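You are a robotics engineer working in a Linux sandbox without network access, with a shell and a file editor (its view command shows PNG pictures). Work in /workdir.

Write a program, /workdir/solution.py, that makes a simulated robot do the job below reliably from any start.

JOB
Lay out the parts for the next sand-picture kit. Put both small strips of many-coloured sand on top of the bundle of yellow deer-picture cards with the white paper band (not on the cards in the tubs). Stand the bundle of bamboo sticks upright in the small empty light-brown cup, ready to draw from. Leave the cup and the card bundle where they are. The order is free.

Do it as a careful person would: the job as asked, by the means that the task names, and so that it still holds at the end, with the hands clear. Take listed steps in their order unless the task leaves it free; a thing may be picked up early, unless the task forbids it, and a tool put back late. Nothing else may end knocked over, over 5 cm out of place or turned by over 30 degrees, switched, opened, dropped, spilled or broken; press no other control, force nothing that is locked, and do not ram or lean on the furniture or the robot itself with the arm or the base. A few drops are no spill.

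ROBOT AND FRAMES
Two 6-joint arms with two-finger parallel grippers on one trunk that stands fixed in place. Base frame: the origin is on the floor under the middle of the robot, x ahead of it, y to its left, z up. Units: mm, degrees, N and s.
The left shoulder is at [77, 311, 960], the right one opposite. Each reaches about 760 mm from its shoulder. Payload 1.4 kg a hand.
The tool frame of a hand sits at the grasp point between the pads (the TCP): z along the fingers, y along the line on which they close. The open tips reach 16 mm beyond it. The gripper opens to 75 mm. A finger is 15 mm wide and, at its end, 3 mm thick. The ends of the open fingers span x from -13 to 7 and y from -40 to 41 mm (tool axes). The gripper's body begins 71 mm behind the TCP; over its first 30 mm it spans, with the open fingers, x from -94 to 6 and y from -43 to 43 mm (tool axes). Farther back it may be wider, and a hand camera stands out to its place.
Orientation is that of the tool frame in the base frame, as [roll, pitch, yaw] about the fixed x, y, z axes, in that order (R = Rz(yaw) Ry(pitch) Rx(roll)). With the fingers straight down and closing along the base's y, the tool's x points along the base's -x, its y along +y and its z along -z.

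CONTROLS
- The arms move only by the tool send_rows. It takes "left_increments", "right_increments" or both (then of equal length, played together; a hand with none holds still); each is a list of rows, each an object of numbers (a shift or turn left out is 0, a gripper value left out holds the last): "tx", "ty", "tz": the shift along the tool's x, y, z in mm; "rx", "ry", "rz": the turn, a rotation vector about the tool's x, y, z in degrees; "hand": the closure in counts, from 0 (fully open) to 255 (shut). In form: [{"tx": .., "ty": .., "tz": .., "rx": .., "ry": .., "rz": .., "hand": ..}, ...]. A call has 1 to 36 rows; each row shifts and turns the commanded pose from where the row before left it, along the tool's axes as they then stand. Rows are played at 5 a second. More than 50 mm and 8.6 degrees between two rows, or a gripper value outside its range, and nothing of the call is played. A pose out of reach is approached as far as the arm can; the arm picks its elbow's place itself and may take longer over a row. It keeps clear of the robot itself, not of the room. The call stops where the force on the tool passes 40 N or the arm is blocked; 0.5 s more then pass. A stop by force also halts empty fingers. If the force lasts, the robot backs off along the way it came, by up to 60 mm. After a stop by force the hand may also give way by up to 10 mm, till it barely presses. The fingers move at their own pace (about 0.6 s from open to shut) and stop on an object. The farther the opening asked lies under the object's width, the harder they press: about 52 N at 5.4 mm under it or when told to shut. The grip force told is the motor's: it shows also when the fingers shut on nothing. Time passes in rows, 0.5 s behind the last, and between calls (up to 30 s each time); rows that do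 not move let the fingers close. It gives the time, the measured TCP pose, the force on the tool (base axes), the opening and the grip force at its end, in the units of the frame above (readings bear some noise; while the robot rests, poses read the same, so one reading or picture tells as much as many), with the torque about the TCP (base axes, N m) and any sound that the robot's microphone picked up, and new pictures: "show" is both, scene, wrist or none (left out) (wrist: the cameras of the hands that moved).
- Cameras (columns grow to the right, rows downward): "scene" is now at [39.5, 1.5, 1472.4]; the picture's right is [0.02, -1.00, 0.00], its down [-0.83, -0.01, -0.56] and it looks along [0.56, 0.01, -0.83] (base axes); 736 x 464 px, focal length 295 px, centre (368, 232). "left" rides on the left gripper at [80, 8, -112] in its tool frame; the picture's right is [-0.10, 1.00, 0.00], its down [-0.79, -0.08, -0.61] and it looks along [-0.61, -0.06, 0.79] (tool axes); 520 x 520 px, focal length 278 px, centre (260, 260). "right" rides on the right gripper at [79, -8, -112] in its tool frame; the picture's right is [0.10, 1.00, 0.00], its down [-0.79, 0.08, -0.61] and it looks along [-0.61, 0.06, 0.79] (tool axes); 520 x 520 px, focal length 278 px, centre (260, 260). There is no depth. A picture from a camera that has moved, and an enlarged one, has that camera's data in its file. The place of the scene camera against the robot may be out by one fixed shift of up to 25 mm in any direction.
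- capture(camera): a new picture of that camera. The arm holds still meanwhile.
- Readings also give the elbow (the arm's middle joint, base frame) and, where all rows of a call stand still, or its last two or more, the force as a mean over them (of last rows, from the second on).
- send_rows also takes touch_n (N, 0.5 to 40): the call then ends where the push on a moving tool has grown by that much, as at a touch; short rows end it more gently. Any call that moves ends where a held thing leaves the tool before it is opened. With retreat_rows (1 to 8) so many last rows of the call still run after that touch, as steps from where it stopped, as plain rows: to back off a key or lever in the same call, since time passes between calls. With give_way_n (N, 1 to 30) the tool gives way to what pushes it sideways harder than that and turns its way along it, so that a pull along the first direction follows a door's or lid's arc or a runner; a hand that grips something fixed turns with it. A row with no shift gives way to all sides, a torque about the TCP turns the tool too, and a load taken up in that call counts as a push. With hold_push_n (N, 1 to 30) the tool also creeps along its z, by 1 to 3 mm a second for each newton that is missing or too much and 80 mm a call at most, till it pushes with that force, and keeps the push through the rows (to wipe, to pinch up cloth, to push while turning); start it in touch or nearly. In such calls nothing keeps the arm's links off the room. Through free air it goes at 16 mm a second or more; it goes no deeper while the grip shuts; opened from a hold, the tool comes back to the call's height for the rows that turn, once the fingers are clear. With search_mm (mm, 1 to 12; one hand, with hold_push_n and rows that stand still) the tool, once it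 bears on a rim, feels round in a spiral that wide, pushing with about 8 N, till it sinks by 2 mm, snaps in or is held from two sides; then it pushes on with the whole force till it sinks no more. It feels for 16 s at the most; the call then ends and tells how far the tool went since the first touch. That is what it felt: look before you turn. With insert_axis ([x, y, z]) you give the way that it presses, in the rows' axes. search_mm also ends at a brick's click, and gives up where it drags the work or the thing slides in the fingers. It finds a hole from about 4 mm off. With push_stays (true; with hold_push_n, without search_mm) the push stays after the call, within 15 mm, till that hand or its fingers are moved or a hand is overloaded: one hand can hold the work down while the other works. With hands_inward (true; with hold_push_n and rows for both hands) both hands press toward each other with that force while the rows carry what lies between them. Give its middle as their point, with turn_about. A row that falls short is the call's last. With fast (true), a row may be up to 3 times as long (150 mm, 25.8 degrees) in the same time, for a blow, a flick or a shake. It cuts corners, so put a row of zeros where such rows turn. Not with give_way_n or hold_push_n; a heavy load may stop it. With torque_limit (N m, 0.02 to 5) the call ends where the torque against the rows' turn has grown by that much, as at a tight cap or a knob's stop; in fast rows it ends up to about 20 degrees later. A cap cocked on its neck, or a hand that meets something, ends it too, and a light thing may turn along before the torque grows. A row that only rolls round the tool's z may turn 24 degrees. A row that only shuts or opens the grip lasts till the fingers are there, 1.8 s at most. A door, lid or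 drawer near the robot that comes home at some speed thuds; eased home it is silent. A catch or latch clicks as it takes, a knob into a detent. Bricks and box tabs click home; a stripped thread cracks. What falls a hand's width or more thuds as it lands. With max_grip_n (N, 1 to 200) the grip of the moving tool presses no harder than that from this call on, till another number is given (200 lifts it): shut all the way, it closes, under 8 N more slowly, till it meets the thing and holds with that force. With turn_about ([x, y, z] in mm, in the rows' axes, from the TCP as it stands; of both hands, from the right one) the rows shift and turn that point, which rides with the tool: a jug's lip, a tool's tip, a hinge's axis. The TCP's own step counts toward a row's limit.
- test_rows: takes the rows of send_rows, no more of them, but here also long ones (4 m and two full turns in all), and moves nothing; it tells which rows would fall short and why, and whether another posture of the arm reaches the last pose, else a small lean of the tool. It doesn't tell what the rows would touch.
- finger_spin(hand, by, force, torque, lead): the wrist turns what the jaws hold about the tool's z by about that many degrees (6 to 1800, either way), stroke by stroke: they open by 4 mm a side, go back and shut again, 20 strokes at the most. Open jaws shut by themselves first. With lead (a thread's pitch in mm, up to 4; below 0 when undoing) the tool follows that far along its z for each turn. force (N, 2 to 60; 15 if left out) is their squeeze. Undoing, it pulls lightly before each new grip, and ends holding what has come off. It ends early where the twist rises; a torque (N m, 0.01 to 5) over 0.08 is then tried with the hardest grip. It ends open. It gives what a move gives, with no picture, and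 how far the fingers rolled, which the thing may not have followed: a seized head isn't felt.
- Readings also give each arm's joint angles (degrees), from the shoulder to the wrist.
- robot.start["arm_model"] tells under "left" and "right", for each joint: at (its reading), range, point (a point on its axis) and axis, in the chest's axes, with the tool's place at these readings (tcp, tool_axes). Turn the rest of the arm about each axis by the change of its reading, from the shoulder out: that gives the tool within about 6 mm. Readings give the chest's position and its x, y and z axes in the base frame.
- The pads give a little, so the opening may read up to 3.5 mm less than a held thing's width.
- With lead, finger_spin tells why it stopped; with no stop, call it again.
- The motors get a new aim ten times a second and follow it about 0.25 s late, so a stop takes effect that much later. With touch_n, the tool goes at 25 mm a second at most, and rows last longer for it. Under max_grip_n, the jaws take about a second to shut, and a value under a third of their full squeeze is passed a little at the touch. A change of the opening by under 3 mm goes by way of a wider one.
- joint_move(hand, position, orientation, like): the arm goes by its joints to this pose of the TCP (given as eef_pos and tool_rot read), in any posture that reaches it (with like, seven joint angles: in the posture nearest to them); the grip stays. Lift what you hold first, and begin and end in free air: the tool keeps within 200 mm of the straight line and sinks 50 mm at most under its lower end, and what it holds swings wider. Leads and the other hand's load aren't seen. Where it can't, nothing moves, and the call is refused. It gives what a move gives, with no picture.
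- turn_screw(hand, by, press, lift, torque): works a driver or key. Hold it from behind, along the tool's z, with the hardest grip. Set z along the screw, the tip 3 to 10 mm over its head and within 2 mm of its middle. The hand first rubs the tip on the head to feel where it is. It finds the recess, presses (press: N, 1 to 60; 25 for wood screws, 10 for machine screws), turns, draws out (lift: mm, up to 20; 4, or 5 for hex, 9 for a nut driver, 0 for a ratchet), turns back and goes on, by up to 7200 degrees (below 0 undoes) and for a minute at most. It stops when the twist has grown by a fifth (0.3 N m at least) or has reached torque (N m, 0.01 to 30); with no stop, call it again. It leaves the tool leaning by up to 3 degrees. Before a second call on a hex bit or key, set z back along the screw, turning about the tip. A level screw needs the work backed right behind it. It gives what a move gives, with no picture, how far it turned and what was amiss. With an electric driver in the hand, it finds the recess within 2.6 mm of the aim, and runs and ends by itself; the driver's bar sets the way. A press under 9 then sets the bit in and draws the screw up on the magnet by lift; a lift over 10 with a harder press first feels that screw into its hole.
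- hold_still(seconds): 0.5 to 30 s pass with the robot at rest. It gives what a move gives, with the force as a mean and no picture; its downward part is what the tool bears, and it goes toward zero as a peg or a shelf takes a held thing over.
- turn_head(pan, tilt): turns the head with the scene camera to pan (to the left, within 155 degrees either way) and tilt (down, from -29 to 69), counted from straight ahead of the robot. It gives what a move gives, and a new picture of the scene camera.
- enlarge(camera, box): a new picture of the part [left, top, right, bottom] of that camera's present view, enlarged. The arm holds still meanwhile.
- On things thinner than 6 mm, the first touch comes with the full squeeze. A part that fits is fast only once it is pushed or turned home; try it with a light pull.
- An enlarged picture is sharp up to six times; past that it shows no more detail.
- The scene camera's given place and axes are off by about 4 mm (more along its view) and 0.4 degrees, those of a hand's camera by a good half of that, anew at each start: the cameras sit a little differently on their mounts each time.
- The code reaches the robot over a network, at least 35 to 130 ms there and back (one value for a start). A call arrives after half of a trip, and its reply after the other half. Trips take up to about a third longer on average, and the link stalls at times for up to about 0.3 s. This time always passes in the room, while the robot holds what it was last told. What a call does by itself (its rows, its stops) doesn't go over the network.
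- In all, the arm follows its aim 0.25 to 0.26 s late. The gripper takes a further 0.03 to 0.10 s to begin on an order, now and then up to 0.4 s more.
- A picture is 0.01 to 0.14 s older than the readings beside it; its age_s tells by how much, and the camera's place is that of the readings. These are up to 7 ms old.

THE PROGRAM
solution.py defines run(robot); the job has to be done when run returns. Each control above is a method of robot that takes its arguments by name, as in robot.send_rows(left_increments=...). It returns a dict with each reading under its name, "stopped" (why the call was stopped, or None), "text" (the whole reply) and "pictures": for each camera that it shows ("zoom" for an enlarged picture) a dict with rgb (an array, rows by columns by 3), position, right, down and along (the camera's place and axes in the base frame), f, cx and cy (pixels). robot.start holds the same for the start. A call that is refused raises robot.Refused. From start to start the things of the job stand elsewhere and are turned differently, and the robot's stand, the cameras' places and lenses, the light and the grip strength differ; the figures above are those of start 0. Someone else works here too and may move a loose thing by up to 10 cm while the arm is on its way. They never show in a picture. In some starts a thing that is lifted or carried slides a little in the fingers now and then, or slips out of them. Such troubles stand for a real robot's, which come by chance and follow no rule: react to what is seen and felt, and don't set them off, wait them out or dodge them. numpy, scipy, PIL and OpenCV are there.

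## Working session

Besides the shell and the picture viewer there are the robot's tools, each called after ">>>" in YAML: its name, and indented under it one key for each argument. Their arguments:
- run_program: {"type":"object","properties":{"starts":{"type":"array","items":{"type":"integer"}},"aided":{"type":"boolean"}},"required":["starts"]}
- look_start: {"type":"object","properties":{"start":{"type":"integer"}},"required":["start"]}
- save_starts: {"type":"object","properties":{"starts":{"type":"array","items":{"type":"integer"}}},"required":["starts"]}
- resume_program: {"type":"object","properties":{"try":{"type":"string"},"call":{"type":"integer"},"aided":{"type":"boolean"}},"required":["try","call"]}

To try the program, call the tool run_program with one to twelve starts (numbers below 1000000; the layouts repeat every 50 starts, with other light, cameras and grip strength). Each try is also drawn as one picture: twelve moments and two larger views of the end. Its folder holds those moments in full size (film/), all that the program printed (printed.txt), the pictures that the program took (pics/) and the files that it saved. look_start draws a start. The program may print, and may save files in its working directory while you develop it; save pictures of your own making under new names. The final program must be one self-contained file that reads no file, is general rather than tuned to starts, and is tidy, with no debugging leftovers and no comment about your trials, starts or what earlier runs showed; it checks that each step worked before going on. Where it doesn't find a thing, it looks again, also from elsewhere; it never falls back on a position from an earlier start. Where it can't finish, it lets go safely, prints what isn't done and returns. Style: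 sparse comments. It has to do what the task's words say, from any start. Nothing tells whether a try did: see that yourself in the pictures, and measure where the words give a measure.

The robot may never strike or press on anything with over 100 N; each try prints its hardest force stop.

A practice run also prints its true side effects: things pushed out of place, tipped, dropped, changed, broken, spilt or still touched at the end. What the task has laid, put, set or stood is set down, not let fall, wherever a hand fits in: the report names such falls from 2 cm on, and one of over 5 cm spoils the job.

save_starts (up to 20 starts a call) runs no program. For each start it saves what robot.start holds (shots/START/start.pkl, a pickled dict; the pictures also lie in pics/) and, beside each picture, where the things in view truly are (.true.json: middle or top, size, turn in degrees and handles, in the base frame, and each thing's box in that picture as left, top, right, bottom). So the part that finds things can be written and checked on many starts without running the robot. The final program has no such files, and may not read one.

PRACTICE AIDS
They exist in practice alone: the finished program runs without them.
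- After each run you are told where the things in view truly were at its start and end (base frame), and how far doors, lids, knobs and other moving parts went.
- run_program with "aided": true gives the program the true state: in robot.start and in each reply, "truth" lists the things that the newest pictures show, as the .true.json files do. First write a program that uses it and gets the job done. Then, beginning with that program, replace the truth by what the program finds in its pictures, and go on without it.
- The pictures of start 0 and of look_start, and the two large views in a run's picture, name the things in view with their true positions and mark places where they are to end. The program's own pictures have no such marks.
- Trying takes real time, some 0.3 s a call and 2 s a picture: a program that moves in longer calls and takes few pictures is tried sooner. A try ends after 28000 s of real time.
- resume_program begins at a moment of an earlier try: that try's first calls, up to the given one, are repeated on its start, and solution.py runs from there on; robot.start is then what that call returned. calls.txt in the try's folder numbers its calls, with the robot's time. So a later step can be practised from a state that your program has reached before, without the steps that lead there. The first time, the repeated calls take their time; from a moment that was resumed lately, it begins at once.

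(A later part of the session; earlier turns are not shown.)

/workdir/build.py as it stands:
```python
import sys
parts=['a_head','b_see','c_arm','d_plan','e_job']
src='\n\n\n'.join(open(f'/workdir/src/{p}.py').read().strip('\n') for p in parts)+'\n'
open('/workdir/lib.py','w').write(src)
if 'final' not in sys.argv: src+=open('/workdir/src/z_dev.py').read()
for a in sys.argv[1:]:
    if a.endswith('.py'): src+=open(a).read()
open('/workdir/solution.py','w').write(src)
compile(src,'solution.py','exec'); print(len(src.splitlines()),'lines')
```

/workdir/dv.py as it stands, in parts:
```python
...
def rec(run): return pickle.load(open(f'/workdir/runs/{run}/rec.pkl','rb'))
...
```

```bash
cd /workdir; cat src/d_plan.py src/e_job.py
```

```text
@dataclass(frozen=True)
class Grasp:
    """How a hand takes a thing: turned against its heading, leaning, with the fingertips ahead of and over its foot."""
    cost: float
    width: float
    spare: float
    turn: float
    lean: float
    ahead: float
    height: float
    skew: float = 0.0

    @property
    def opening(self):
        return min(self.width + self.spare + 0.4 * abs(self.skew), OPEN)

    def pose(self, thing):
        heading = thing.heading + self.turn
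        return fingertips_at(thing.foot + self.ahead * level(heading) + self.height * UP, heading + self.skew, self.lean)

    def load(self, thing):
        """The thing in tool axes, once the closing fingers have squared it."""
        return replace(self, skew=0).pose(thing).grips(thing)


def strip_grasps():
    ways = ((STRIP[1], (0, 180), (0, -13, 13, -19), (0, -10, 10, -20, 20, -30, 30)),
            (STRIP[0], (90, 270), (0, -5), (0, -7, 7, -14, 14)))
    for width, *choices in ways:
        for turning, ahead, skew, spare, lean in product(*choices, (20, 12), LEANS):
            cost = (lean / 22) ** 2 * (3 if lean < 0 else 1) + (20 - spare) / 6
            cost += 2.5 + abs(ahead) / 3 + abs(skew) / 4 if width == STRIP[0] else abs(ahead) / 8 + abs(skew) / 6
            yield Grasp(cost, width, spare, turning, lean, ahead, 0.5, skew)


def upright_grasps():
    for turning, spare, lean in product(range(0, 360, 15), (36, 18), LEANS):
        yield Grasp((lean / 25) ** 2 + (36 - spare) / 9, STICKS_WIDTH, spare, turning, lean, 0, 49)


def lying_grasps():
    for turning, spare, lean in product((0, 180), (26, 14), LEANS):
        yield Grasp((26 - spare) / 9, STICKS_WIDTH, spare, turning, lean, (-47 if turning else 47) + 0.1 * lean, -10.5)


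LEANS = (-28, -23, -17, -9, 0, 8, 15, 21, 27, 32, 36, 40, 43, 46, 48)
STRIP_GRASPS, UPRIGHT_GRASPS, LYING_GRASPS = (
    sorted(grasps(), key=lambda g: g.cost) for grasps in (strip_grasps, upright_grasps, lying_grasps))
PLAIN_GRASPS = [g for g in STRIP_GRASPS if (g.ahead, g.skew, g.spare) == (0, 0, 20) and g.lean in (-17, 0, 21, 32, 43)]


def approach_height(thing, support):
    """From how high the hand comes straight down to take or put the thing."""
    if thing.kind == "strip":
        return 14.0
    return CUP_HEIGHT + 6 if support is not None else 28.0


def tightness(arm, pose, opening, thing, ignore=None):
    """A cost for taking or putting the thing at this hand pose; infinite if the arm cannot."""
    if (leeway := arm.leeway(pose)) < 0:
        return np.inf
    support = arm.scene.support(thing)
    height = approach_height(thing, support)
    leeway = min(leeway, arm.leeway(pose.shifted(height + 2)), arm.leeway(pose.shifted(height, 40)))
    room, load = 99 if leeway >= 0 else -1, pose.grips(thing)
    for rise in (0, height / 2, height + 2, height + 24):
        if room >= 1.5:
            higher = pose.shifted(rise) if rise < height + 3 else arm.above(pose, rise, opening)
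            room = min(room, arm.clearance(higher, opening, (thing, support, ignore)), arm.own_room(higher, opening, load))
    if room < 1.5:
        return np.inf
    failures = sum(distance(pose, failed) < 0.5 for failed in arm.failed)
    return max(8 - leeway, 0) / 4 + max(9 - room, 0) / 2 + (arm.solve(pose)[5] / 150) ** 2 + 3 * failures


def distance(a, b):
    return np.linalg.norm(a.p - b.p) / 100 + np.linalg.norm(turn_between(a.R, b.R)) / 40


def ranked(slots):
    """Slots are (cost, the thing as it would stand there)."""
    return sorted((slot for slot in slots if slot[0] < np.inf), key=lambda slot: slot[0])


def turned(slots, angles):
    return [(cost, replace(thing, axes=rot(2, angle) @ thing.axes)) for cost, thing in slots for angle in angles]


def crowding(gap):
    return max(16 - gap, 0) / 4 + max(6 - gap, 0) if gap > 2 else np.inf


def card_places(cards):
    for angle, u, v in product(range(0, 180, 15), (0, -7, 7, -14, 14, -21, 21, -28, 28, -35, 35, -42, 42), (0, -9, 9, -18, 18, -24, 24)):
        margin = (CARDS[:2] / 2 - np.abs([u, v]) - abs(rot(2, angle)[:2, :2]) @ STRIP[:2] / 2).min()
        if margin > -1:
            cost = max(11 - margin, 0) / 3 + max(3 - margin, 0) / 2 + abs(angle - 90) / 90 + (u * u + v * v) / 1500
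            yield cost, Thing("strip", cards.foot + cards.axes @ [u, v, CARDS[2]], cards.axes @ rot(2, angle))


def card_slots(arms, strip):
    """Places on the cards that are clear of a strip lying there, or leave a good one to the strip that follows."""
    scene = arms[0].scene
    others = [s for s in scene.strips if s is not strip]
    lying = [s for s in others if scene.support(s) is not None]
    slots = ranked((cost + sum(crowding(gap_between(slot, s)) for s in lying), slot) for cost, slot in card_places(scene.cards))
    if others and not lying:
        slots = ranked((cost + awkwardness(arms, slot, strip), slot) for cost, slot in slots)
        slots = ranked((cost + second_best(slot, slots), slot) for cost, slot in slots) or slots
    return turned(slots, (0, 180))


def awkwardness(arms, slot, strip):
    least = np.inf
    for grasp, arm in product(PLAIN_GRASPS, arms):
        if grasp.cost < least - 1:
            least = min(least, grasp.cost + tightness(arm, grasp.pose(slot), grasp.width + RELEASE, slot, strip))
    return least


def second_best(first, slots):
    least = np.inf
    for cost, slot in slots:
        if cost < least and apart(first.foot, slot.foot) > STRIP[1] + 6:
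            least = min(least, cost + crowding(gap_between(first, slot) - 4))
    return least


def cup_slots(cup):
    return turned([(0.0, Thing("sticks", cup.foot + CUP_FLOOR * UP, np.eye(3)))], range(0, 360, 15))


def counter_slots(scene, thing, toward):
    """Bare spots between places where things have stood, which are sure to be on the counter."""
    cells = {tuple(np.rint((a + (b - a) * t)[:2] / 25) * 25) for a, b in product(scene.places, repeat=2) for t in (0, 0.25, 0.5)}
    points = np.array([[x, y, TABLE] for x, y in sorted(cells)])
    room = np.min([scene.room_at(points)] + [distance_to(t, points) for t in scene.things if t is not thing], 0)
    spots = ranked((apart(p, toward) / 60, p) for p in points[room > 50])[:25]
    slots = turned([(cost, Thing(thing.kind, p, np.eye(3))) for cost, p in spots], range(0, 360, 30))
    if not thing.upright:
        # If it cannot be stood up in one go, it is first laid with its top toward the robot.
        facing = [(cost + 12, p, 180 + angle) for cost, p in spots for angle in (-60, -30, 0, 30, 60)]
        slots += [(cost, replace(lying_sticks([*p[:2], h]), axes=rot(2, h - thing.heading) @ thing.axes)) for cost, p, h in facing]
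    return ranked(slots)


def pose_for(load, goal):
    """The hand pose that brings a held thing to the goal."""
    R = goal.axes @ load.axes.T
    return Pose(goal.foot - R @ load.foot, R)


def best_goal(arm, load, width, slots, ignore=None, bound=np.inf):
    """(cost, goal) of the best slot for a held thing."""
    choice = np.inf, None
    for cost, goal in slots:
        if cost >= min(choice[0], bound):
            break
        cost += tightness(arm, pose_for(load, goal).shifted(1), width + RELEASE, goal, ignore)
        if cost < choice[0]:
            choice = cost, goal
    return choice


def plan(arms, thing, slots):
    """(arm, grasp) for taking the thing so that the same hand can put it in one of the slots, or None."""
    grasps = STRIP_GRASPS if thing.kind == "strip" else UPRIGHT_GRASPS if thing.upright else LYING_GRASPS
    least, choice, puts = np.inf, None, {}
    for grasp, arm in product(grasps, arms):
        if not slots or grasp.cost + slots[0][0] >= least:
            break
        cost = grasp.cost + apart(SHOULDER[arm.side], thing.foot) / 1000 + tightness(arm, grasp.pose(thing), grasp.opening, thing)
        if cost + slots[0][0] < least:
            key = arm.side, grasp.width, grasp.lean, grasp.ahead
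            if key not in puts:
                puts[key] = best_goal(arm, grasp.load(thing), grasp.width, slots, thing, least - grasp.cost)[0]
            if cost + puts[key] < least:
                least, choice = cost + puts[key], (arm, grasp)
    return choice


def overlook(arm, point, heading):
    """A pose from which the hand camera sees the point, as nearly as possible at that heading."""
    for lean, angle in sorted(product(range(0, 41, 10), range(-180, 180, 20)), key=lambda o: 2 * o[0] + abs(o[1])):
        R = rot(2, heading + angle) @ rot(1, 180 - lean)
        pose = Pose(point - R @ [-20, 0, 150], R)
        if arm.leeway(pose) > 4 and arm.clearance(pose, OPEN, floor=True) > 25:
            return pose
    raise Setback(f"the {arm.side} hand cannot look there")
class Job:
    ROUNDS, ATTEMPTS = 16, 6

    def __init__(self, robot):
        self.link, self.scene = Link(robot), Scene()
        self.arms = [Arm(self.link, side, self.scene) for side in SHOULDER]
        self.attempts = []

    def head_view(self):
        """The head camera's picture at twice its resolution."""
        picture = self.link.call("turn_head", pan=0, tilt=62)["pictures"]["scene"]
        h, w = (size // 2 for size in picture["rgb"].shape[:2])
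        parts = [[self.link.call("enlarge", camera="scene", box=[x, y, x + w, y + h])["pictures"]["zoom"]
                  for x in (0, w)] for y in (0, h)]
        rgb = np.vstack([np.hstack([part["rgb"] for part in row]) for row in parts])
        view = View({**picture, "rgb": rgb, **{key: parts[0][0][key] for key in ("f", "cx", "cy")}})
        if self.link.tiles is None:
            self.link.tiles = Tiles(view)
            self.scene.base = base_shift(view.moved(*self.link.tiles.correction))
            for arm in self.arms:
                arm.offsets[6:] = self.scene.base
        return self.scene.behind_plate(view.moved(*self.link.tiles.correction))

    def survey(self):
        """Find everything anew from the head, and with the hand cameras what it cannot see."""
        for arm in self.arms:
            arm.park()
        scene, views = self.scene, [self.head_view()]
        before = scene.things + [scene.dropped] * (scene.dropped is not None)
        scene.observe(views)
        if scene.missing:
            self.search(views, [t.foot for t in before if t.kind in scene.missing])

    def search(self, views, hints):
        scene = self.scene
        middle, visible = np.mean(scene.places or [[400, 0, TABLE]], 0), views[0].visible
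        points = grid((60, 200, 380, 560), np.arange(-720, 721, 180), [TABLE])
        points = [p for p in points if scene.room_at(p) > 40 and (p[0] > PLATE[1, 0] or abs(p[1]) > PLATE[1, 1])]
        points.sort(key=lambda p: apart(p, middle) + 400 * visible[views[0].pixels(p + grid((-60, 0, 60), (-60, 0, 60), [0]))].mean())
        for point in (hints + points)[:10]:
            arm = self.nearest_arm(point)
            if scene.missing and apart(SHOULDER[arm.side], point) < REACH - 150:
                for other in self.arms:
                    if other is not arm:
                        other.park()
                with suppress(Setback):
                    view = self.look_at(arm, point)
                    if arm.aligned:
                        views.append(view)
                        scene.observe(views)
        for arm in self.arms:
            arm.park()

    def nearest_arm(self, point):
        return min(self.arms, key=lambda arm: apart(SHOULDER[arm.side], point))

    @staticmethod
    def look_at(arm, point, heading=None):
        arm.travel(overlook(arm, point, heading_of(point - SHOULDER[arm.side]) if heading is None else heading), OPEN)
        return arm.look()

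    def calibrate(self, arm, toward):
        """Look at the fingertips over the counter until they have shown up clearly once."""
        shoulder = SHOULDER[arm.side]
        for angle in (0, 25, -25, 50, -50):
            if not arm.shifts:
                with suppress(Setback):
                    self.look_at(arm, np.array([*shoulder[:2], TABLE]) + 330 * level(heading_of(toward - shoulder) + angle))

    def find_again(self, view, thing, within, angle):
        others = [s for s in self.scene.strips if s is not thing]
        seen = find_strips(view, self.scene.cards) if thing.kind == "strip" else [find_sticks(view, thing)]
        seen = [t for t in seen if t is not None and all(apart(t.foot, s.foot) > 12 for s in others)]
        found = min(seen, key=lambda t: apart(t.foot, thing.foot), default=None)
        if found is None or apart(found.foot, thing.foot) > within or np.linalg.norm(turn_between(found.axes, thing.axes)) > angle:
            raise Setback(f"the {NAMES[thing.kind]} is not where it was")
        thing.foot, thing.axes = found.foot, found.axes
        self.scene.seat_sticks()

    def goal_slots(self, thing):
        if thing.kind == "strip":
            return card_slots(self.arms, thing)
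        return cup_slots(self.scene.cup) if thing.upright else []

    def choose(self, arms, thing, slots):
        """(arm, grasp, slots) for going straight to the goal, or else to a spot nearer to it."""
        if choice := plan(arms, thing, slots):
            return *choice, slots
        slots = counter_slots(self.scene, thing, self.scene.goal_of(thing).foot)
        return *(plan(arms, thing, slots) or (None, None)), slots

    def bring(self, thing):
        slots = self.goal_slots(thing)
        arm, grasp, _ = self.choose(self.arms, thing, slots)
        if arm is None:
            # An arm's reach is known exactly only once it has taken a picture.
            arm = min(self.arms, key=lambda a: apart(SHOULDER[a.side], thing.foot) + 100 * a.aligned)
        self.calibrate(arm, thing.foot)
        arm.aim = grasp and grasp.pose(thing)
        self.find_again(self.look_at(arm, thing.middle, grasp and thing.heading + grasp.turn), thing, 130, 180)
        _, grasp, slots = self.choose([arm], thing, slots if thing.upright else [])
        if grasp is None:
            raise Setback(f"the {arm.side} hand cannot take the {NAMES[thing.kind]}")
        self.take(arm, thing, grasp)
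        self.put(arm, slots)

    def take(self, arm, thing, grasp):
        scene = self.scene
        height = approach_height(thing, None)
        arm.aim = grasp.pose(thing)
        arm.travel(arm.above(arm.aim, height + 24, OPEN))
        self.find_again(arm.look(), thing, 14, 14)
        pose = grasp.pose(thing)
        arm.set_opening(grasp.opening)
        arm.settle(pose.shifted(height), 2, 3)
        # A strip is so flat that the fingertips have to rest on what it lies on.
        if arm.lower(pose.shifted(-1.5 if thing.kind == "strip" else 0)) > 5:
            raise Setback(f"the fingers did not get down beside the {NAMES[thing.kind]}")
        if thing.kind == "sticks":
            arm.settle(pose)
        if not arm.grip(15 if thing.kind == "strip" else 20, grasp.width - 8, grasp.width + 5):
            raise Setback(f"the fingers missed the {NAMES[thing.kind]}")
        arm.load = grasp.load(thing) if thing.kind == "strip" else arm.pose.grips(thing)
        in_cup = thing.kind == "sticks" and scene.support(thing) is not None
        scene.remove(thing)
        arm.lift(36 + 30 * in_cup, 16 + 36 * in_cup)

    def check_goal(self, arm, goal):
        """The goal as the hand camera now sees it, or None if what it rests on has been moved."""
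        scene, view = self.scene, arm.look()
        support = scene.support(goal)
        strips = [s for s in scene.strips if scene.support(s) is not None]
        cover = np.any([view.silhouette(t.grown(1.15)) for t in (arm.pose.carries(arm.load), *strips)], 0)
        if support is None:
            if coloured_share(view, goal.grown(1.8), cover, 0) > 0.2:
                raise Setback("the spot is not bare")
            return goal
        found = (find_cards if support.kind == "cards" else find_cup)(view, support, cover)
        if found is None or found.score < 0.85 or found.seen < 0.35:
            if coloured_share(view, support.points, cover, 1) < 0.5:
                raise Setback(f"the {NAMES[support.kind]} is not where it was")
            return goal
        angle, shift = wrap(found.heading - support.heading, 180), apart(found.foot, support.foot)
        goal = Pose(found.foot, rot(2, angle)).carries(replace(goal, foot=goal.foot - support.foot))
        support.foot, support.axes = found.foot, rot(2, angle) @ support.axes
        if shift < 10 and abs(angle) < 10:
            return goal
        if support.kind == "cards":
            seen = [s for s in find_strips(view, support) if not cover[view.pixels(s.middle)]]
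            scene.strips = [s for s in scene.strips if s not in strips] + [s for s in seen if scene.support(s) is not None]
        return None

    def put(self, arm, slots):
        scene = self.scene
        for _ in range(3):
            goal = best_goal(arm, arm.load, arm.held_width, slots)[1]
            if goal is None:
                raise Setback(f"the {arm.side} hand has no place for the {NAMES[arm.load.kind]}")
            height = approach_height(goal, scene.support(goal))
            arm.aim = pose_for(arm.load, goal)
            arm.travel(arm.above(arm.aim, height + 19, arm.opening))
            if (checked := self.check_goal(arm, goal)) is not None:
                break
            slots = self.goal_slots(goal)
        else:
            raise Setback("the goal keeps moving")
        pose = pose_for(arm.load, checked)
        arm.settle(pose.shifted(height), 1.8, 3)
        if arm.lower(pose.shifted(-1)) > 14:
            arm.lift(height / 2 + 16)
            raise Setback(f"the {NAMES[goal.kind]} met something on its way down")
        arm.release()
        scene.add(checked)
        arm.lift(36 if goal.kind == "strip" else 50)
        arm.aim = None

    def free_hands(self):
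        """Set down what is still held, and take the fingers away from whatever they are at."""
        for arm in self.arms:
            if arm.load is not None:
                held = arm.pose.carries(arm.load)
                with suppress(Setback):
                    self.put(arm, counter_slots(self.scene, held, held.foot))
            if arm.load is not None:
                arm.lower(arm.pose.shifted(TABLE - arm.pose.carries(arm.load).points[:, 2].min()))
            if arm.load is not None or arm.clearance(arm.pose, arm.opening, floor=True) < 8:
                arm.release()
                arm.lift(50)

    def next_thing(self):
        """What is still to be brought and has been tried least."""
        def tried(thing):
            return sum(apart(thing.foot, p) < 60 for p in self.attempts)

        things = [t for t in self.scene.out_of_place if self.scene.goal_of(t) is not None and tried(t) < self.ATTEMPTS]
        return min(things, key=tried, default=None)

    def work(self):
        for number in range(self.ROUNDS + 3):
            try:
                self.free_hands()
                self.survey()
                if (thing := self.next_thing()) is None or number >= self.ROUNDS:
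                    break
                self.attempts.append(thing.foot)
                self.bring(thing)
            except (Setback, ValueError, cv2.error) as setback:
                print(f"Trying again: {setback}.")
                for arm in self.arms:
                    if arm.aim is not None:
                        arm.failed.append(arm.aim)
                        arm.aim = None
        for kind in self.scene.missing:
            print(f"Not done: a {NAMES[kind]} was not found.")
        for thing in self.scene.out_of_place:
            print(f"Not done: a {NAMES[thing.kind]} is not in its place.")


def run(robot):
    Job(robot).work()
```

```bash
cd /workdir; cat src/z_dev.py src/i_drop.py; cat dv.py brief.py nudge.py summ.py
```

```text
# ---- development logging (not part of the final file)
import pickle, sys, traceback, time as _time
np.set_printoptions(precision=1, suppress=True, linewidth=220)
_LOG = open("log.txt", "w"); _REC = []; _N = [0]; _TRUTH = {}
def log(*a):
    print(*a, file=_LOG, flush=True)
def _strip(reply):
    r = {k: v for k, v in reply.items() if k != "pictures"}
    r["pictures"] = {c: {k: v for k, v in p.items() if k != "rgb"} for c, p in (reply.get("pictures") or {}).items()}
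    return r
def _who():
    return ">".join(f.name for f in traceback.extract_stack()[:-2] if f.name not in ("wrapped", "_call", "send", "run", "<module>") and "solution" in f.filename)
_call0 = Link.call
def _call(self, name, **a):
    _N[0] += 1
    try:
        r = _call0(self, name, **a)
    except Setback as e:
        log(_N[0], "REFUSED", e); _N[0] -= 1
        raise
    _REC.append(("call", _N[0], name, a, _strip(r)))
    if r.get("stopped"):
        log(_N[0], "STOPPED", r["stopped"])
    if "sound" in r.get("text", "") or "microphone" in r.get("text", ""):
        log(_N[0], "SOUND", [l for l in r["text"].splitlines() if "sound" in l or "microphone" in l])
    for t in r.get("truth") or []:
        if "centre" in t and t["name"] in ("sand strip", "card bundle", "stick bundle", "stick cup"):
            log("      truth", t["name"], t["centre"], t.get("yaw"), t.get("tilt")) if name == "send_rows" and a.get("show") or name == "turn_head" else None
    return r
Link.call = _call
_JOB = [None]
def _show(t):
    return None if t is None else f"{t.kind} {t.foot} h{t.heading:.0f} z{t.axes[:, 2] * 100} sc{t.score:.2f} seen{t.seen:.2f}"
def _wrap(owner, name, after):
    f = getattr(owner, name) if owner else globals()[name]
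    def wrapped(*a, **k):
        t0 = _time.process_time()
        try:
            r = f(*a, **k)
        except Setback as e:
            if not getattr(e, "logged", 0):
                log("  !! SETBACK in", name, e); e.logged = 1
            raise
        after(r, a, _time.process_time() - t0)
        return r
    setattr(owner, name, wrapped) if owner else globals().__setitem__(name, wrapped)
_wrap(Job, "__init__", lambda r, a, dt: _JOB.__setitem__(0, a[0]))
def _view_rec(v):
    return dict(position=v.position, right=v.axes[:, 0], down=v.axes[:, 1], along=v.axes[:, 2], f=v.f, cx=v.centre[0], cy=v.centre[1])
def _looked(v, a, dt):
    arm = a[0]
    log(f"{_N[0]:3d} look#{sum(r[0] == 'look' for r in _REC)} o{arm.opening:.1f} aligned={arm.aligned} off{arm.offsets} p{arm.pose.p} shift{np.median(arm.shifts, 0) if arm.shifts else None} n{len(arm.shifts)} {dt:.1f}s")
    T = lambda t: None if t is None else (t.kind, t.foot, t.axes)
    _REC.append(("look", _N[0], arm.side, _view_rec(v), (arm.pose.p, arm.pose.R), T(arm.load), arm.opening, _who(), [T(t) for t in arm.scene.things]))
_wrap(Arm, "look", _looked)
def _moved(r, a, dt):
    arm = a[0]; P = arm.pose; low = min((P.p + P.R @ [x, 0, TIP])[2] for x in (-7, 5.5)) - TABLE
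    err = P.p - arm.pose_at(a[1][-1]).p
    _REC.append(("move", _N[0], _who(), err, a[1][-1] - arm.joints, arm.joints))
    log(f"{_N[0]:3d} t{arm.link.readings['clock']:.0f} {arm.side[0]} {_who()[5:][-40:]:40s} via{len(a[1]) - 1} p{P.p} err{err} tip{low:.1f} F{np.array(arm.read('ft_force'))} o{arm.opening:.1f}")
_wrap(Arm, "move", _moved)
_wrap(Arm, "grip", lambda r, a, dt: log(f"    grip {r} o{a[0].opening:.1f}"))
_wrap(Job, "head_view", lambda v, a, dt: _REC.append(("scene", _N[0], _view_rec(v))))
for _n in ("find_cards", "find_cup", "find_sticks", "held_sticks", "held_strip"):
    if _n in globals():
        _wrap(None, _n, lambda r, a, dt, n=_n: log("    ", n, _show(r), f"{dt:.1f}s"))
_wrap(None, "find_strips", lambda r, a, dt: log("     find_strips", [_show(t) for t in r]))
_wrap(None, "plan", lambda r, a, dt: log(f"     plan {len(a[2])} slots", r and (r[0].side, r[1]), f"{dt:.1f}s"))
_wrap(None, "card_slots", lambda r, a, dt: log(f"     card_slots {len(r)} {dt:.1f}s"))
_wrap(None, "coloured_share", lambda r, a, dt: log(f"     coloured_share {r:.2f}"))
_wrap(Arm, "lower", lambda r, a, dt: log(f"     lowered to {r:.1f}"))
for _n in [n for n, f in vars(Job).items() if callable(f) and n not in ("__init__", "head_view", "look_at")]:
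    _wrap(Job, _n, lambda r, a, dt: None)
_run0 = run
def run(robot):
    try:
        _run0(robot)
    except Exception:
        log(traceback.format_exc()); print("EXC", traceback.format_exc()[-400:])
    finally:
        pickle.dump(_REC, open("rec.pkl", "wb"))

# dev only: let go of the sticks and of the first strip part of the way to the goal
_done = set()
_put0 = Job.put
def _put(self, arm, slots):
    kind = arm.load.kind
    if kind not in _done:
        _done.add(kind)
        goal = best_goal(arm, arm.load, arm.held_width, slots)[1]
        aim = pose_for(arm.load, goal)
        P = arm.pose
        t = 0.35 if kind == "sticks" else 0.5
        R = turn(rot(2, heading_of(P.p - SHOULDER[arm.side]) + np.random.default_rng(int(P.p[0])).uniform(0, 360)) @ [0, 25 if kind == "sticks" else 0, 0]) @ P.R
        mid = Pose(P.p + (aim.p - P.p) * [t, t, 0] + 10 * UP, R)
        if arm.leeway(mid) < 0: mid = Pose(mid.p, P.R)
        arm.travel(mid)
        arm.set_opening(arm.opening + 20)
        self.scene.dropped, arm.load, arm.aim = arm.pose.carries(arm.load), None, None
        raise Setback("INJECTED drop")
    return _put0(self, arm, slots)
Job.put = _put
import pickle,glob,json,os,numpy as np,cv2
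from lib import *
np.set_printoptions(precision=1,suppress=True,linewidth=220)
def rec(run): return pickle.load(open(f'/workdir/runs/{run}/rec.pkl','rb'))
def pics(run):
    return sorted(glob.glob(f'/workdir/runs/{run}/pics/*.png'))
def rgb(f): return cv2.imread(f)[:,:,::-1].copy()
def looks(run):
    R=rec(run); fs=[f for f in pics(run) if f.endswith(('left.png','right.png')) and '/000_' not in f]
    L=[r for r in R if r[0]=='look']; out=[]
    T=lambda t: None if t is None else Thing(*t)
    for r,f in zip(L,fs):
        out.append(dict(n=r[1],side=r[2],view=View({**r[3],'rgb':rgb(f)}),pose=Pose(*r[4]),load=T(r[5]),opening=r[6],who=r[7],things=[T(t) for t in r[8]],file=f))
    return out
def scenes(run):
    R=rec(run); fs=[f for f in pics(run) if f.endswith('zoom.png')]; out=[]
    for i,r in enumerate([r for r in R if r[0]=='scene']):
        z=[rgb(f) for f in fs[4*i:4*i+4]]
        v=View({**r[2],'rgb':np.vstack([np.hstack(z[:2]),np.hstack(z[2:])])}); v.cover=v.silhouette(grid(*(PLATE + [[150, 0, 0], [12, 0, 0]]).T)); out.append(v)
    return out
def reading(r,side):
    return Pose(np.array(r[side+'_eef_pos']),Rotation.from_euler('xyz',r[side+'_tool_rot'],degrees=True).as_matrix())
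def lagdata(run,side):
    s=int(run.split('start')[1]); st=pickle.load(open(f'/workdir/shots/{s%50}/start.pkl','rb'))
    cmd=reading(st,side); out=[]
    for r in rec(run):
        if r[0]=='call' and r[2]=='send_rows' and side+'_increments' in r[3]:
            for x in r[3][side+'_increments']:
                g=lambda *k:np.array([x.get(i,0) for i in k])
                cmd=Pose(cmd.p+cmd.R@g('tx','ty','tz'),cmd.R@turn(g('rx','ry','rz')))
            out.append((r[1],inverse(side,cmd),inverse(side,reading(r[4],side)),r[4]['stopped']))
    return out
import sys,re
pat=sys.argv[2] if len(sys.argv)>2 else 'stick'
last=None
for l in open(f'/workdir/runs/{sys.argv[1]}/log.txt'):
    if re.search(r'SETBACK|STOPPED|plan \d|grip |lowered|Trace|Error',l) or (pat=='stick' and re.search('find_sticks|truth stick b',l)) or (pat=='strip' and re.search('find_strips|truth sand',l)):
        l=re.sub(r'np.float64\(([^)]*)\)',r'\1',l.strip()); l=re.sub(r'(\.\d)\d+',r'\1',l); l=re.sub(r'\s+',' ',l)
        if l!=last or 'truth' not in l: print(l[:170])
        if 'truth' in l: last=l
from dv import *
import sys
for run in sys.argv[1:]:
    run=run.strip('/').split('/')[-1]; R=rec(run); last={}; who={r[1]:r[2] for r in R if r[0]=='move'}; o=[]
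    for r in R:
        if r[0]!='call': continue
        for t in r[4].get('truth',[]):
            if t['name'] in('card bundle','stick cup'):
                p=np.array(t.get('centre',t.get('top'))[:2])
                if t['name'] in last and apart(p,last[t['name']])>1.9: o.append(f"{r[1]} {t['name'][:5]} {p-last[t['name']]} {'>'.join(who.get(r[1],r[2]).split('>')[-3:])}")
                last[t['name']]=p
    if o: print(run,' | '.join(o))
import sys,re
from t11 import *
for run in sys.argv[1:]:
    run=run.strip('/').split('/')[-1]; txt=open(f'runs/{run}/log.txt').read().splitlines(); print('==',run)
    for i,l in enumerate(txt):
        if re.search('SETBACK|STOPPED|SOUND|REFUSED|Traceback|Error|aligned=False|grip False',l): print('  ',l[:220])
    H=held_rows(run); first=None; s=''
    for a,b in zip(H,H[1:]):
        if a is None and b is not None: first=b; last=(b[5]-b[4].p)@b[4].R; lt=b[6]
        if a and b:
            rel=(b[5]-b[4].p)@b[4].R
            if np.linalg.norm(rel-last)>3 or abs(b[6]-lt)>2: print('   held change at',b[0],rel-last,'tilt',lt,'->',b[6],'J3 %.0f'%b[3][2],'look' if b[7] else '')
            last,lt=rel,b[6]
```

```bash
cd /workdir; python3 nudge.py runs/019_start16; grep -n "" runs/019_start16/log.txt | awk -F: '$0 ~ /^[0-9]+: ?(3[89]|4[0-9]|5[0-6]) / || 0' | cut -c1-230; cat runs/019_start16/printed.txt; ls runs/019_start16 runs/019_start16/film
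```

```text
019_start16 52 card  [ 40. -69.] send_rows
86: 40 t78 l bring>look_at>travel                     via0 p[554.4 275.8 909.2] err[ 0.6 -3.9  2. ] tip132.5 F[-3.   0.7 -0.2] o75.0
92: 41 look#5 o75.0 aligned=True off[ 0.9 -0.6  0.9 -0.4  1.2  0.9 20.3 -3.1 -0.2] p[554.5 274.5 913.8] shift[-0.7  1.  -1.3] n4 0.2s
95: 42 t81 l bring>take>travel                        via0 p[584.2 247.6 818.3] err[3.2 1.3 3.2] tip41.7 F[-9.9  1.1  0.2] o75.0
101: 43 look#6 o75.0 aligned=True off[ 1.1 -0.5  1.  -0.6  1.2  1.  19.6 -3.   0.7] p[583.8 249.1 817.8] shift[-0.7  1.  -1.3] n4 0.2s
103: 45 t84 l bring>take>settle>line                   via0 p[581.4 247.2 790.6] err[ 0.   0.8 -0.5] tip13.9 F[0.3 0.2 0.8] o43.2
104: 46 t86 l bring>take>lower>line                    via0 p[581.7 246.5 782.6] err[0.3 0.1 2. ] tip6.0 F[ 6.1 -0.8  0.5] o43.2
105: 47 t86 l bring>take>lower>line                    via0 p[580.3 247.5 776.8] err[-1.1  1.1  1.2] tip0.2 F[-9.6  0.4  1.9] o43.2
108: 50 t91 l bring>take>lift                          via1 p[579.2 248.3 812.2] err[-2.1  0.8 -1. ] tip35.6 F[ 0.5 -0.2 -1.7] o21.9
109: 51 t94 l bring>_put>travel                        via2 p[504.6 220.6 823.3] err[-1.5  0.6  1.1] tip46.7 F[0.8 0.  0.9] o21.9
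111: 53 t100 l survey>park>travel                       via0 p[  59.5  509.8 1037.6] err[ 0.2 -2.5  3.7] tip260.9 F[-0.1  3.2  2.7] o41.7
Trying again: INJECTED drop.
Trying again: the stick bundle is not where it was.
Trying again: INJECTED drop.
runs/019_start16:
calls.txt
film
film.png
log.txt
pics
printed.txt
rec.pkl
solution.py

runs/019_start16/film:
00_0s.png
01_22s.png
02_42s.png
03_67s.png
04_89s.png
05_111s.png
06_130s.png
07_158s.png
08_189s.png
09_226s.png
10_255s.png
11_287s.png
```

```bash
cd /workdir; python3 - <<'E'
from dv import *
R=rec('019_start16')
for r in R:
    if r[0]=='call' and 36<=r[1]<=58:
        t=[(x['name'][:6],x.get('centre'),x.get('yaw')) for x in r[4].get('truth',[]) if x['name'] in('card bundle','sand strip')]
        print(r[1],r[2],round(r[4].get('clock',0),1),list(r[3].keys()),t)
E
```

```text
36 enlarge 0 ['camera', 'box'] [('sand s', [563.0, 243.0, 763.0], 106.0), ('card b', [442.0, 194.0, 770.0], 11.0), ('sand s', [597.0, 62.0, 763.0], -93.0)]
37 enlarge 0 ['camera', 'box'] [('sand s', [563.0, 243.0, 763.0], 106.0), ('card b', [442.0, 194.0, 770.0], 11.0), ('sand s', [597.0, 62.0, 763.0], -93.0)]
38 enlarge 0 ['camera', 'box'] [('sand s', [563.0, 243.0, 763.0], 106.0), ('card b', [442.0, 194.0, 770.0], 11.0), ('sand s', [597.0, 62.0, 763.0], -93.0)]
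39 enlarge 0 ['camera', 'box'] [('sand s', [563.0, 243.0, 763.0], 106.0), ('card b', [442.0, 194.0, 770.0], 11.0), ('sand s', [597.0, 62.0, 763.0], -93.0)]
40 send_rows 78.2 ['left_increments'] [('sand s', [563.0, 243.0, 763.0], 106.0), ('card b', [442.0, 194.0, 770.0], 11.0), ('sand s', [597.0, 62.0, 763.0], -93.0)]
41 send_rows 79.0 ['left_increments', 'show'] [('sand s', [563.0, 243.0, 763.0], 106.0), ('card b', [442.0, 194.0, 770.0], 11.0), ('sand s', [597.0, 62.0, 763.0], -93.0)]
42 send_rows 80.9 ['left_increments'] [('sand s', [563.0, 243.0, 763.0], 106.0), ('card b', [442.0, 194.0, 770.0], 11.0), ('sand s', [597.0, 62.0, 763.0], -93.0)]
43 send_rows 81.7 ['left_increments', 'show'] [('sand s', [563.0, 243.0, 763.0], 106.0), ('card b', [442.0, 194.0, 770.0], 11.0), ('sand s', [597.0, 62.0, 763.0], -93.0)]
44 send_rows 82.9 ['left_increments'] [('sand s', [563.0, 243.0, 763.0], 106.0), ('card b', [442.0, 194.0, 770.0], 11.0), ('sand s', [597.0, 62.0, 763.0], -93.0)]
45 send_rows 84.2 ['left_increments'] [('sand s', [563.0, 243.0, 763.0], 106.0), ('card b', [442.0, 194.0, 770.0], 11.0), ('sand s', [597.0, 62.0, 763.0], -93.0)]
46 send_rows 85.7 ['left_increments'] [('sand s', [563.0, 243.0, 763.0], 106.0), ('card b', [442.0, 194.0, 770.0], 11.0), ('sand s', [597.0, 62.0, 763.0], -93.0)]
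47 send_rows 86.4 ['left_increments'] [('sand s', [563.0, 243.0, 763.0], 106.0), ('card b', [442.0, 194.0, 770.0], 11.0), ('sand s', [597.0, 62.0, 763.0], -93.0)]
48 send_rows 88.6 ['left_increments', 'max_grip_n'] [('sand s', [562.0, 243.0, 763.0], 106.0), ('card b', [442.0, 194.0, 770.0], 11.0), ('sand s', [597.0, 62.0, 763.0], -93.0)]
49 send_rows 89.4 ['left_increments'] [('sand s', [562.0, 243.0, 763.0], 106.0), ('card b', [442.0, 194.0, 770.0], 11.0), ('sand s', [597.0, 62.0, 763.0], -93.0)]
50 send_rows 91.4 ['left_increments'] [('sand s', [560.0, 243.0, 797.0], 106.0), ('card b', [442.0, 194.0, 770.0], 11.0), ('sand s', [597.0, 62.0, 763.0], -93.0)]
51 send_rows 93.5 ['left_increments'] [('sand s', [486.0, 217.0, 810.0], 107.0), ('card b', [442.0, 194.0, 770.0], 11.0), ('sand s', [597.0, 62.0, 763.0], -93.0)]
52 send_rows 94.5 ['left_increments'] [('sand s', [522.0, 150.0, 783.0], 113.0), ('card b', [482.0, 125.0, 770.0], 14.0), ('sand s', [597.0, 62.0, 763.0], -93.0)]
53 send_rows 100.0 ['left_increments'] [('sand s', [522.0, 149.0, 783.0], 113.0), ('card b', [482.0, 125.0, 770.0], 14.0), ('sand s', [597.0, 62.0, 763.0], -93.0)]
54 turn_head 101.0 ['pan', 'tilt'] [('sand s', [522.0, 149.0, 783.0], 113.0), ('card b', [482.0, 125.0, 770.0], 14.0), ('sand s', [597.0, 62.0, 763.0], -93.0)]
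55 enlarge 0 ['camera', 'box'] [('sand s', [522.0, 149.0, 783.0], 113.0), ('card b', [482.0, 125.0, 770.0], 14.0), ('sand s', [597.0, 62.0, 763.0], -93.0)]
56 enlarge 0 ['camera', 'box'] [('sand s', [522.0, 149.0, 783.0], 113.0), ('card b', [482.0, 125.0, 770.0], 14.0), ('sand s', [597.0, 62.0, 763.0], -93.0)]
57 enlarge 0 ['camera', 'box'] [('sand s', [522.0, 149.0, 783.0], 113.0), ('card b', [482.0, 125.0, 770.0], 14.0), ('sand s', [597.0, 62.0, 763.0], -93.0)]
58 enlarge 0 ['camera', 'box'] [('sand s', [522.0, 149.0, 783.0], 113.0), ('card b', [482.0, 125.0, 770.0], 14.0), ('sand s', [597.0, 62.0, 763.0], -93.0)]
```

```bash
cd /workdir; python3 build.py; tail -5 solution.py
```

```text
1516 lines
        _run0(robot)
    except Exception:
        log(traceback.format_exc()); print("EXC", traceback.format_exc()[-400:])
    finally:
        pickle.dump(_REC, open("rec.pkl", "wb"))
```

>>> run_program:
  starts: [59,60,61,62,63,64,65,66,67,68,69,70]
  aided: true

```text
start 59: the program ran to its end; ended at 140 s after 92 calls; force stops 0; side effects: none; picture: runs/020_start59/film.png
truly, at the start (base frame, mm): sand strip middle [460.0, 211.0, 763.0], turned 177.0 degrees; card bundle middle [277.0, 24.0, 770.0], turned -88.0 degrees; sand strip middle [469.0, -50.0, 763.0], turned 47.0 degrees; stick bundle middle [366.0, -277.0, 792.0], turned -92.0 degrees; stick cup top [339.0, -121.0, 764.0], turned -96.0 degrees; stick cup middle [339.0, -121.0, 784.0], turned -96.0 degrees; green mat middle [548.0, 436.0, 761.0]; small usb plug middle [396.0, 727.0, 763.0], turned -30.0 degrees
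truly, at the end (base frame, mm): sand strip middle [274.0, 48.0, 783.0], turned -178.0 degrees; card bundle middle [277.0, 24.0, 770.0], turned -88.0 degrees; sand strip middle [277.0, 0.0, 783.0], turned 1.0 degrees; stick bundle middle [338.0, -122.0, 796.0], turned -62.0 degrees; stick cup top [339.0, -121.0, 764.0], turned -96.0 degrees; marker pen middle [333.0, -650.0, 769.0], turned -78.0 degrees

start 60: the program ran to its end; ended at 154 s after 91 calls; force stops 0; side effects: none; picture: runs/020_start60/film.png
truly, at the start (base frame, mm): sand strip middle [525.0, 253.0, 763.0], turned -102.0 degrees; card bundle middle [392.0, 94.0, 770.0], turned 140.0 degrees; sand strip middle [620.0, -49.0, 763.0], turned 10.0 degrees; stick bundle middle [334.0, -199.0, 792.0], turned -171.0 degrees; stick cup top [346.0, -93.0, 764.0], turned -109.0 degrees; stick cup middle [346.0, -93.0, 784.0], turned -109.0 degrees; green mat middle [548.0, 436.0, 761.0]; small usb plug middle [396.0, 727.0, 763.0], turned -30.0 degrees
truly, at the end (base frame, mm): sand strip middle [370.0, 113.0, 783.0], turned 50.0 degrees; card bundle middle [392.0, 94.0, 770.0], turned 140.0 degrees; sand strip middle [402.0, 85.0, 783.0], turned 49.0 degrees; stick bundle middle [346.0, -92.0, 796.0], turned -156.0 degrees; stick cup top [346.0, -93.0, 764.0], turned -109.0 degrees

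start 61: the program ran to its end; ended at 143 s after 90 calls; force stops 0; side effects: none; picture: runs/020_start61/film.png
truly, at the start (base frame, mm): sand strip middle [431.0, 290.0, 763.0], turned -90.0 degrees; card bundle middle [376.0, 141.0, 770.0], turned 65.0 degrees; sand strip middle [461.0, 140.0, 763.0], turned -90.0 degrees; stick bundle middle [385.0, -267.0, 792.0], turned -50.0 degrees; stick cup top [476.0, -9.0, 764.0], turned -96.0 degrees; stick cup middle [476.0, -9.0, 784.0], turned -96.0 degrees
truly, at the end (base frame, mm): sand strip middle [371.0, 130.0, 783.0], turned -25.0 degrees; card bundle middle [376.0, 141.0, 770.0], turned 65.0 degrees; sand strip middle [390.0, 167.0, 783.0], turned -25.0 degrees; stick bundle middle [477.0, -7.0, 796.0], turned -18.0 degrees; stick cup top [476.0, -9.0, 764.0], turned -96.0 degrees
truly, parts that move: top stock drawer slides from 0 (shut) to 475 (open) mm: 0 at the start, 0 to 0 on the way, 0 at the end; second stock drawer slides from 0 (shut) to 475 (open) mm: 0 at the start, 0 to 0 on the way, 0 at the end

start 62: the program ran to its end; ended at 141 s after 92 calls; force stops 0; side effects: none; picture: runs/020_start62/film.png
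truly, at the start (base frame, mm): sand strip middle [332.0, 190.0, 763.0], turned -90.0 degrees; card bundle middle [255.0, 133.0, 770.0], turned 103.0 degrees; sand strip middle [482.0, 79.0, 763.0], turned -92.0 degrees; stick bundle middle [394.0, -224.0, 792.0], turned 152.0 degrees; stick cup top [348.0, -118.0, 764.0], turned 40.0 degrees; stick cup middle [348.0, -118.0, 784.0], turned 40.0 degrees; top stock drawer middle [440.0, -170.0, 614.0], slid to 0.0 (shut 0.0, open 475.0)
truly, at the end (base frame, mm): sand strip middle [246.0, 161.0, 783.0], turned 13.0 degrees; card bundle middle [255.0, 133.0, 770.0], turned 103.0 degrees; sand strip middle [257.0, 119.0, 783.0], turned 13.0 degrees; stick bundle middle [346.0, -119.0, 796.0], turned 167.0 degrees; stick cup top [348.0, -118.0, 764.0], turned 40.0 degrees; marker pen middle [327.0, -650.0, 769.0], turned -78.0 degrees
truly, parts that move: top stock drawer slides from 0 (shut) to 475 (open) mm: 0 at the start, 0 to 0 on the way, 0 at the end; second stock drawer slides from 0 (shut) to 475 (open) mm: 0 at the start, 0 to 0 on the way, 0 at the end

start 63: the program ran to its end; ended at 139 s after 90 calls; force stops 0; side effects: none; picture: runs/020_start63/film.png
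truly, at the start (base frame, mm): sand strip middle [475.0, 118.0, 763.0], turned -39.0 degrees; card bundle middle [270.0, 93.0, 770.0], turned 51.0 degrees; sand strip middle [566.0, -70.0, 763.0], turned 111.0 degrees; stick bundle middle [447.0, -206.0, 792.0], turned -42.0 degrees; stick cup top [364.0, -147.0, 764.0], turned -96.0 degrees; stick cup middle [364.0, -147.0, 784.0], turned -96.0 degrees
truly, at the end (base frame, mm): sand strip middle [278.0, 105.0, 783.0], turned -39.0 degrees; card bundle middle [270.0, 93.0, 770.0], turned 51.0 degrees; sand strip middle [251.0, 71.0, 783.0], turned 156.0 degrees; stick bundle middle [363.0, -146.0, 796.0], turned -27.0 degrees; stick cup top [364.0, -147.0, 764.0], turned -96.0 degrees

start 64: the program ran to its end; ended at 148 s after 96 calls; force stops 0; side effects: none; picture: runs/020_start64/film.png
truly, at the start (base frame, mm): sand strip middle [641.0, 153.0, 763.0], turned 154.0 degrees; card bundle middle [389.0, -31.0, 770.0], turned -116.0 degrees; sand strip middle [647.0, 61.0, 763.0], turned -74.0 degrees; stick bundle middle [423.0, -409.0, 792.0], turned 71.0 degrees; stick cup top [459.0, -266.0, 764.0], turned 160.0 degrees; stick cup middle [459.0, -266.0, 784.0], turned 160.0 degrees; green mat middle [598.0, 436.0, 761.0]; small usb plug middle [446.0, 727.0, 763.0], turned -30.0 degrees; top stock drawer middle [490.0, -170.0, 614.0], slid to 0.0 (shut 0.0, open 475.0)
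truly, at the end (base frame, mm): sand strip middle [374.0, -54.0, 783.0], turned 153.0 degrees; card bundle middle [389.0, -31.0, 770.0], turned -116.0 degrees; sand strip middle [400.0, -15.0, 783.0], turned -28.0 degrees; stick bundle middle [457.0, -266.0, 796.0], turned 86.0 degrees; stick cup top [459.0, -266.0, 764.0], turned 160.0 degrees
truly, parts that move: top stock drawer slides from 0 (shut) to 475 (open) mm: 0 at the start, 0 to 0 on the way, 0 at the end; second stock drawer slides from 0 (shut) to 475 (open) mm: 0 at the start, 0 to 0 on the way, 0 at the end

start 65: the program ran to its end; ended at 144 s after 92 calls; force stops 0; side effects: none; picture: runs/020_start65/film.png
truly, at the start (base frame, mm): sand strip middle [644.0, 120.0, 763.0], turned 108.0 degrees; card bundle middle [351.0, 4.0, 770.0], turned -169.0 degrees; sand strip middle [595.0, -66.0, 763.0], turned -60.0 degrees; stick bundle middle [379.0, -489.0, 792.0], turned -135.0 degrees; stick cup top [420.0, -284.0, 764.0], turned -53.0 degrees; stick cup middle [420.0, -284.0, 784.0], turned -53.0 degrees; green mat middle [548.0, 436.0, 761.0]
truly, at the end (base frame, mm): sand strip middle [362.0, 8.0, 783.0], turned 99.0 degrees; card bundle middle [351.0, 4.0, 770.0], turned -169.0 degrees; sand strip middle [323.0, -2.0, 783.0], turned -80.0 degrees; stick bundle middle [418.0, -282.0, 796.0], turned -105.0 degrees; stick cup top [420.0, -284.0, 764.0], turned -53.0 degrees

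start 66: the program ran to its end; ended at 140 s after 94 calls; force stops 0; side effects: none; picture: runs/020_start66/film.png
truly, at the start (base frame, mm): sand strip middle [563.0, 243.0, 763.0], turned 106.0 degrees; card bundle middle [442.0, 194.0, 770.0], turned 11.0 degrees; sand strip middle [597.0, 62.0, 763.0], turned -93.0 degrees; stick bundle middle [422.0, -244.0, 792.0], turned 26.0 degrees; stick cup top [492.0, -123.0, 764.0], turned 107.0 degrees; stick cup middle [492.0, -123.0, 784.0], turned 107.0 degrees; top stock drawer middle [540.0, -70.0, 614.0], slid to 0.0 (shut 0.0, open 475.0)
truly, at the end (base frame, mm): sand strip middle [413.0, 188.0, 783.0], turned 101.0 degrees; card bundle middle [442.0, 194.0, 770.0], turned 11.0 degrees; sand strip middle [454.0, 197.0, 783.0], turned -79.0 degrees; stick bundle middle [493.0, -123.0, 796.0], turned 42.0 degrees; stick cup top [492.0, -123.0, 764.0], turned 107.0 degrees
truly, parts that move: top stock drawer slides from 0 (shut) to 475 (open) mm: 0 at the start, 0 to 0 on the way, 0 at the end; second stock drawer slides from 0 (shut) to 475 (open) mm: 0 at the start, 0 to 0 on the way, 0 at the end

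start 67: the program ran to its end; ended at 174 s after 116 calls; force stops 0; side effects: none; picture: runs/020_start67/film.png
truly, at the start (base frame, mm): sand strip middle [625.0, 285.0, 763.0], turned 75.0 degrees; card bundle middle [399.0, 257.0, 770.0], turned 174.0 degrees; sand strip middle [674.0, 2.0, 763.0], turned -35.0 degrees; stick bundle middle [451.0, -321.0, 792.0], turned 30.0 degrees; stick cup top [509.0, -111.0, 764.0], turned -170.0 degrees; stick cup middle [509.0, -111.0, 784.0], turned -170.0 degrees
truly, at the end (base frame, mm): sand strip middle [393.0, 254.0, 783.0], turned 82.0 degrees; card bundle middle [399.0, 253.0, 770.0], turned 174.0 degrees; sand strip middle [446.0, 256.0, 783.0], turned -96.0 degrees; stick bundle middle [509.0, -112.0, 796.0], turned 60.0 degrees; stick cup top [509.0, -111.0, 764.0], turned -170.0 degrees
truly, parts that move: top stock drawer slides from 0 (shut) to 475 (open) mm: 0 at the start, 0 to 0 on the way, 0 at the end; second stock drawer slides from 0 (shut) to 475 (open) mm: 0 at the start, 0 to 0 on the way, 0 at the end
Trying again: the sand strip slipped out of the fingers.

start 68: the program ran to its end; ended at 176 s after 114 calls; force stops 0; side effects: none; picture: runs/020_start68/film.png
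truly, at the start (base frame, mm): sand strip middle [504.0, 37.0, 763.0], turned 5.0 degrees; card bundle middle [390.0, 90.0, 770.0], turned 107.0 degrees; sand strip middle [548.0, -107.0, 763.0], turned 18.0 degrees; stick bundle middle [392.0, -257.0, 792.0], turned 45.0 degrees; stick cup top [419.0, -157.0, 764.0], turned -76.0 degrees; stick cup middle [419.0, -157.0, 784.0], turned -76.0 degrees; green mat middle [548.0, 436.0, 761.0]; small usb plug middle [396.0, 727.0, 763.0], turned -30.0 degrees
truly, at the end (base frame, mm): sand strip middle [381.0, 118.0, 783.0], turned 18.0 degrees; card bundle middle [390.0, 90.0, 770.0], turned 107.0 degrees; sand strip middle [393.0, 77.0, 783.0], turned 16.0 degrees; stick bundle middle [419.0, -157.0, 796.0], turned 60.0 degrees; stick cup top [419.0, -157.0, 764.0], turned -76.0 degrees
Trying again: the fingers did not get down beside the sand strip.

start 69: the program ran to its end; ended at 148 s after 99 calls; force stops 0; side effects: none; picture: runs/020_start69/film.png
truly, at the start (base frame, mm): sand strip middle [505.0, 72.0, 763.0], turned 22.0 degrees; card bundle middle [333.0, 125.0, 770.0], turned 93.0 degrees; sand strip middle [551.0, -57.0, 763.0], turned 91.0 degrees; stick bundle middle [422.0, -391.0, 792.0], turned 169.0 degrees; stick cup top [465.0, -173.0, 764.0], turned 132.0 degrees; stick cup middle [465.0, -173.0, 784.0], turned 132.0 degrees; small usb plug middle [446.0, 677.0, 763.0], turned -30.0 degrees; green mat middle [598.0, 386.0, 761.0]; top stock drawer middle [490.0, -220.0, 614.0], slid to 0.0 (shut 0.0, open 475.0)
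truly, at the end (base frame, mm): sand strip middle [332.0, 152.0, 783.0], turned 3.0 degrees; card bundle middle [333.0, 125.0, 770.0], turned 93.0 degrees; sand strip middle [334.0, 112.0, 783.0], turned 4.0 degrees; stick bundle middle [463.0, -170.0, 796.0], turned 169.0 degrees; stick cup top [465.0, -173.0, 764.0], turned 132.0 degrees
truly, parts that move: top stock drawer slides from 0 (shut) to 475 (open) mm: 0 at the start, 0 to 0 on the way, 0 at the end; second stock drawer slides from 0 (shut) to 475 (open) mm: 0 at the start, 0 to 0 on the way, 0 at the end

start 70: the program ran to its end; ended at 142 s after 94 calls; force stops 0; side effects: none; picture: runs/020_start70/film.png
truly, at the start (base frame, mm): sand strip middle [684.0, 34.0, 763.0], turned 149.0 degrees; card bundle middle [344.0, -80.0, 770.0], turned 104.0 degrees; sand strip middle [515.0, -178.0, 763.0], turned -23.0 degrees; stick bundle middle [482.0, -323.0, 792.0], turned 148.0 degrees; stick cup top [443.0, -246.0, 764.0], turned 67.0 degrees; stick cup middle [443.0, -246.0, 784.0], turned 67.0 degrees; green mat middle [598.0, 436.0, 761.0]; small usb plug middle [446.0, 727.0, 763.0], turned -30.0 degrees; top stock drawer middle [490.0, -170.0, 614.0], slid to 0.0 (shut 0.0, open 475.0)
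truly, at the end (base frame, mm): sand strip middle [339.0, -57.0, 783.0], turned 59.0 degrees; card bundle middle [344.0, -80.0, 770.0], turned 104.0 degrees; sand strip middle [349.0, -109.0, 783.0], turned 14.0 degrees; stick bundle middle [440.0, -246.0, 796.0], turned 163.0 degrees; stick cup top [443.0, -246.0, 764.0], turned 67.0 degrees
truly, parts that move: top stock drawer slides from 0 (shut) to 475 (open) mm: 0 at the start, 0 to 0 on the way, 0 at the end; second stock drawer slides from 0 (shut) to 475 (open) mm: 0 at the start, 0 to 0 on the way, 0 at the end
```

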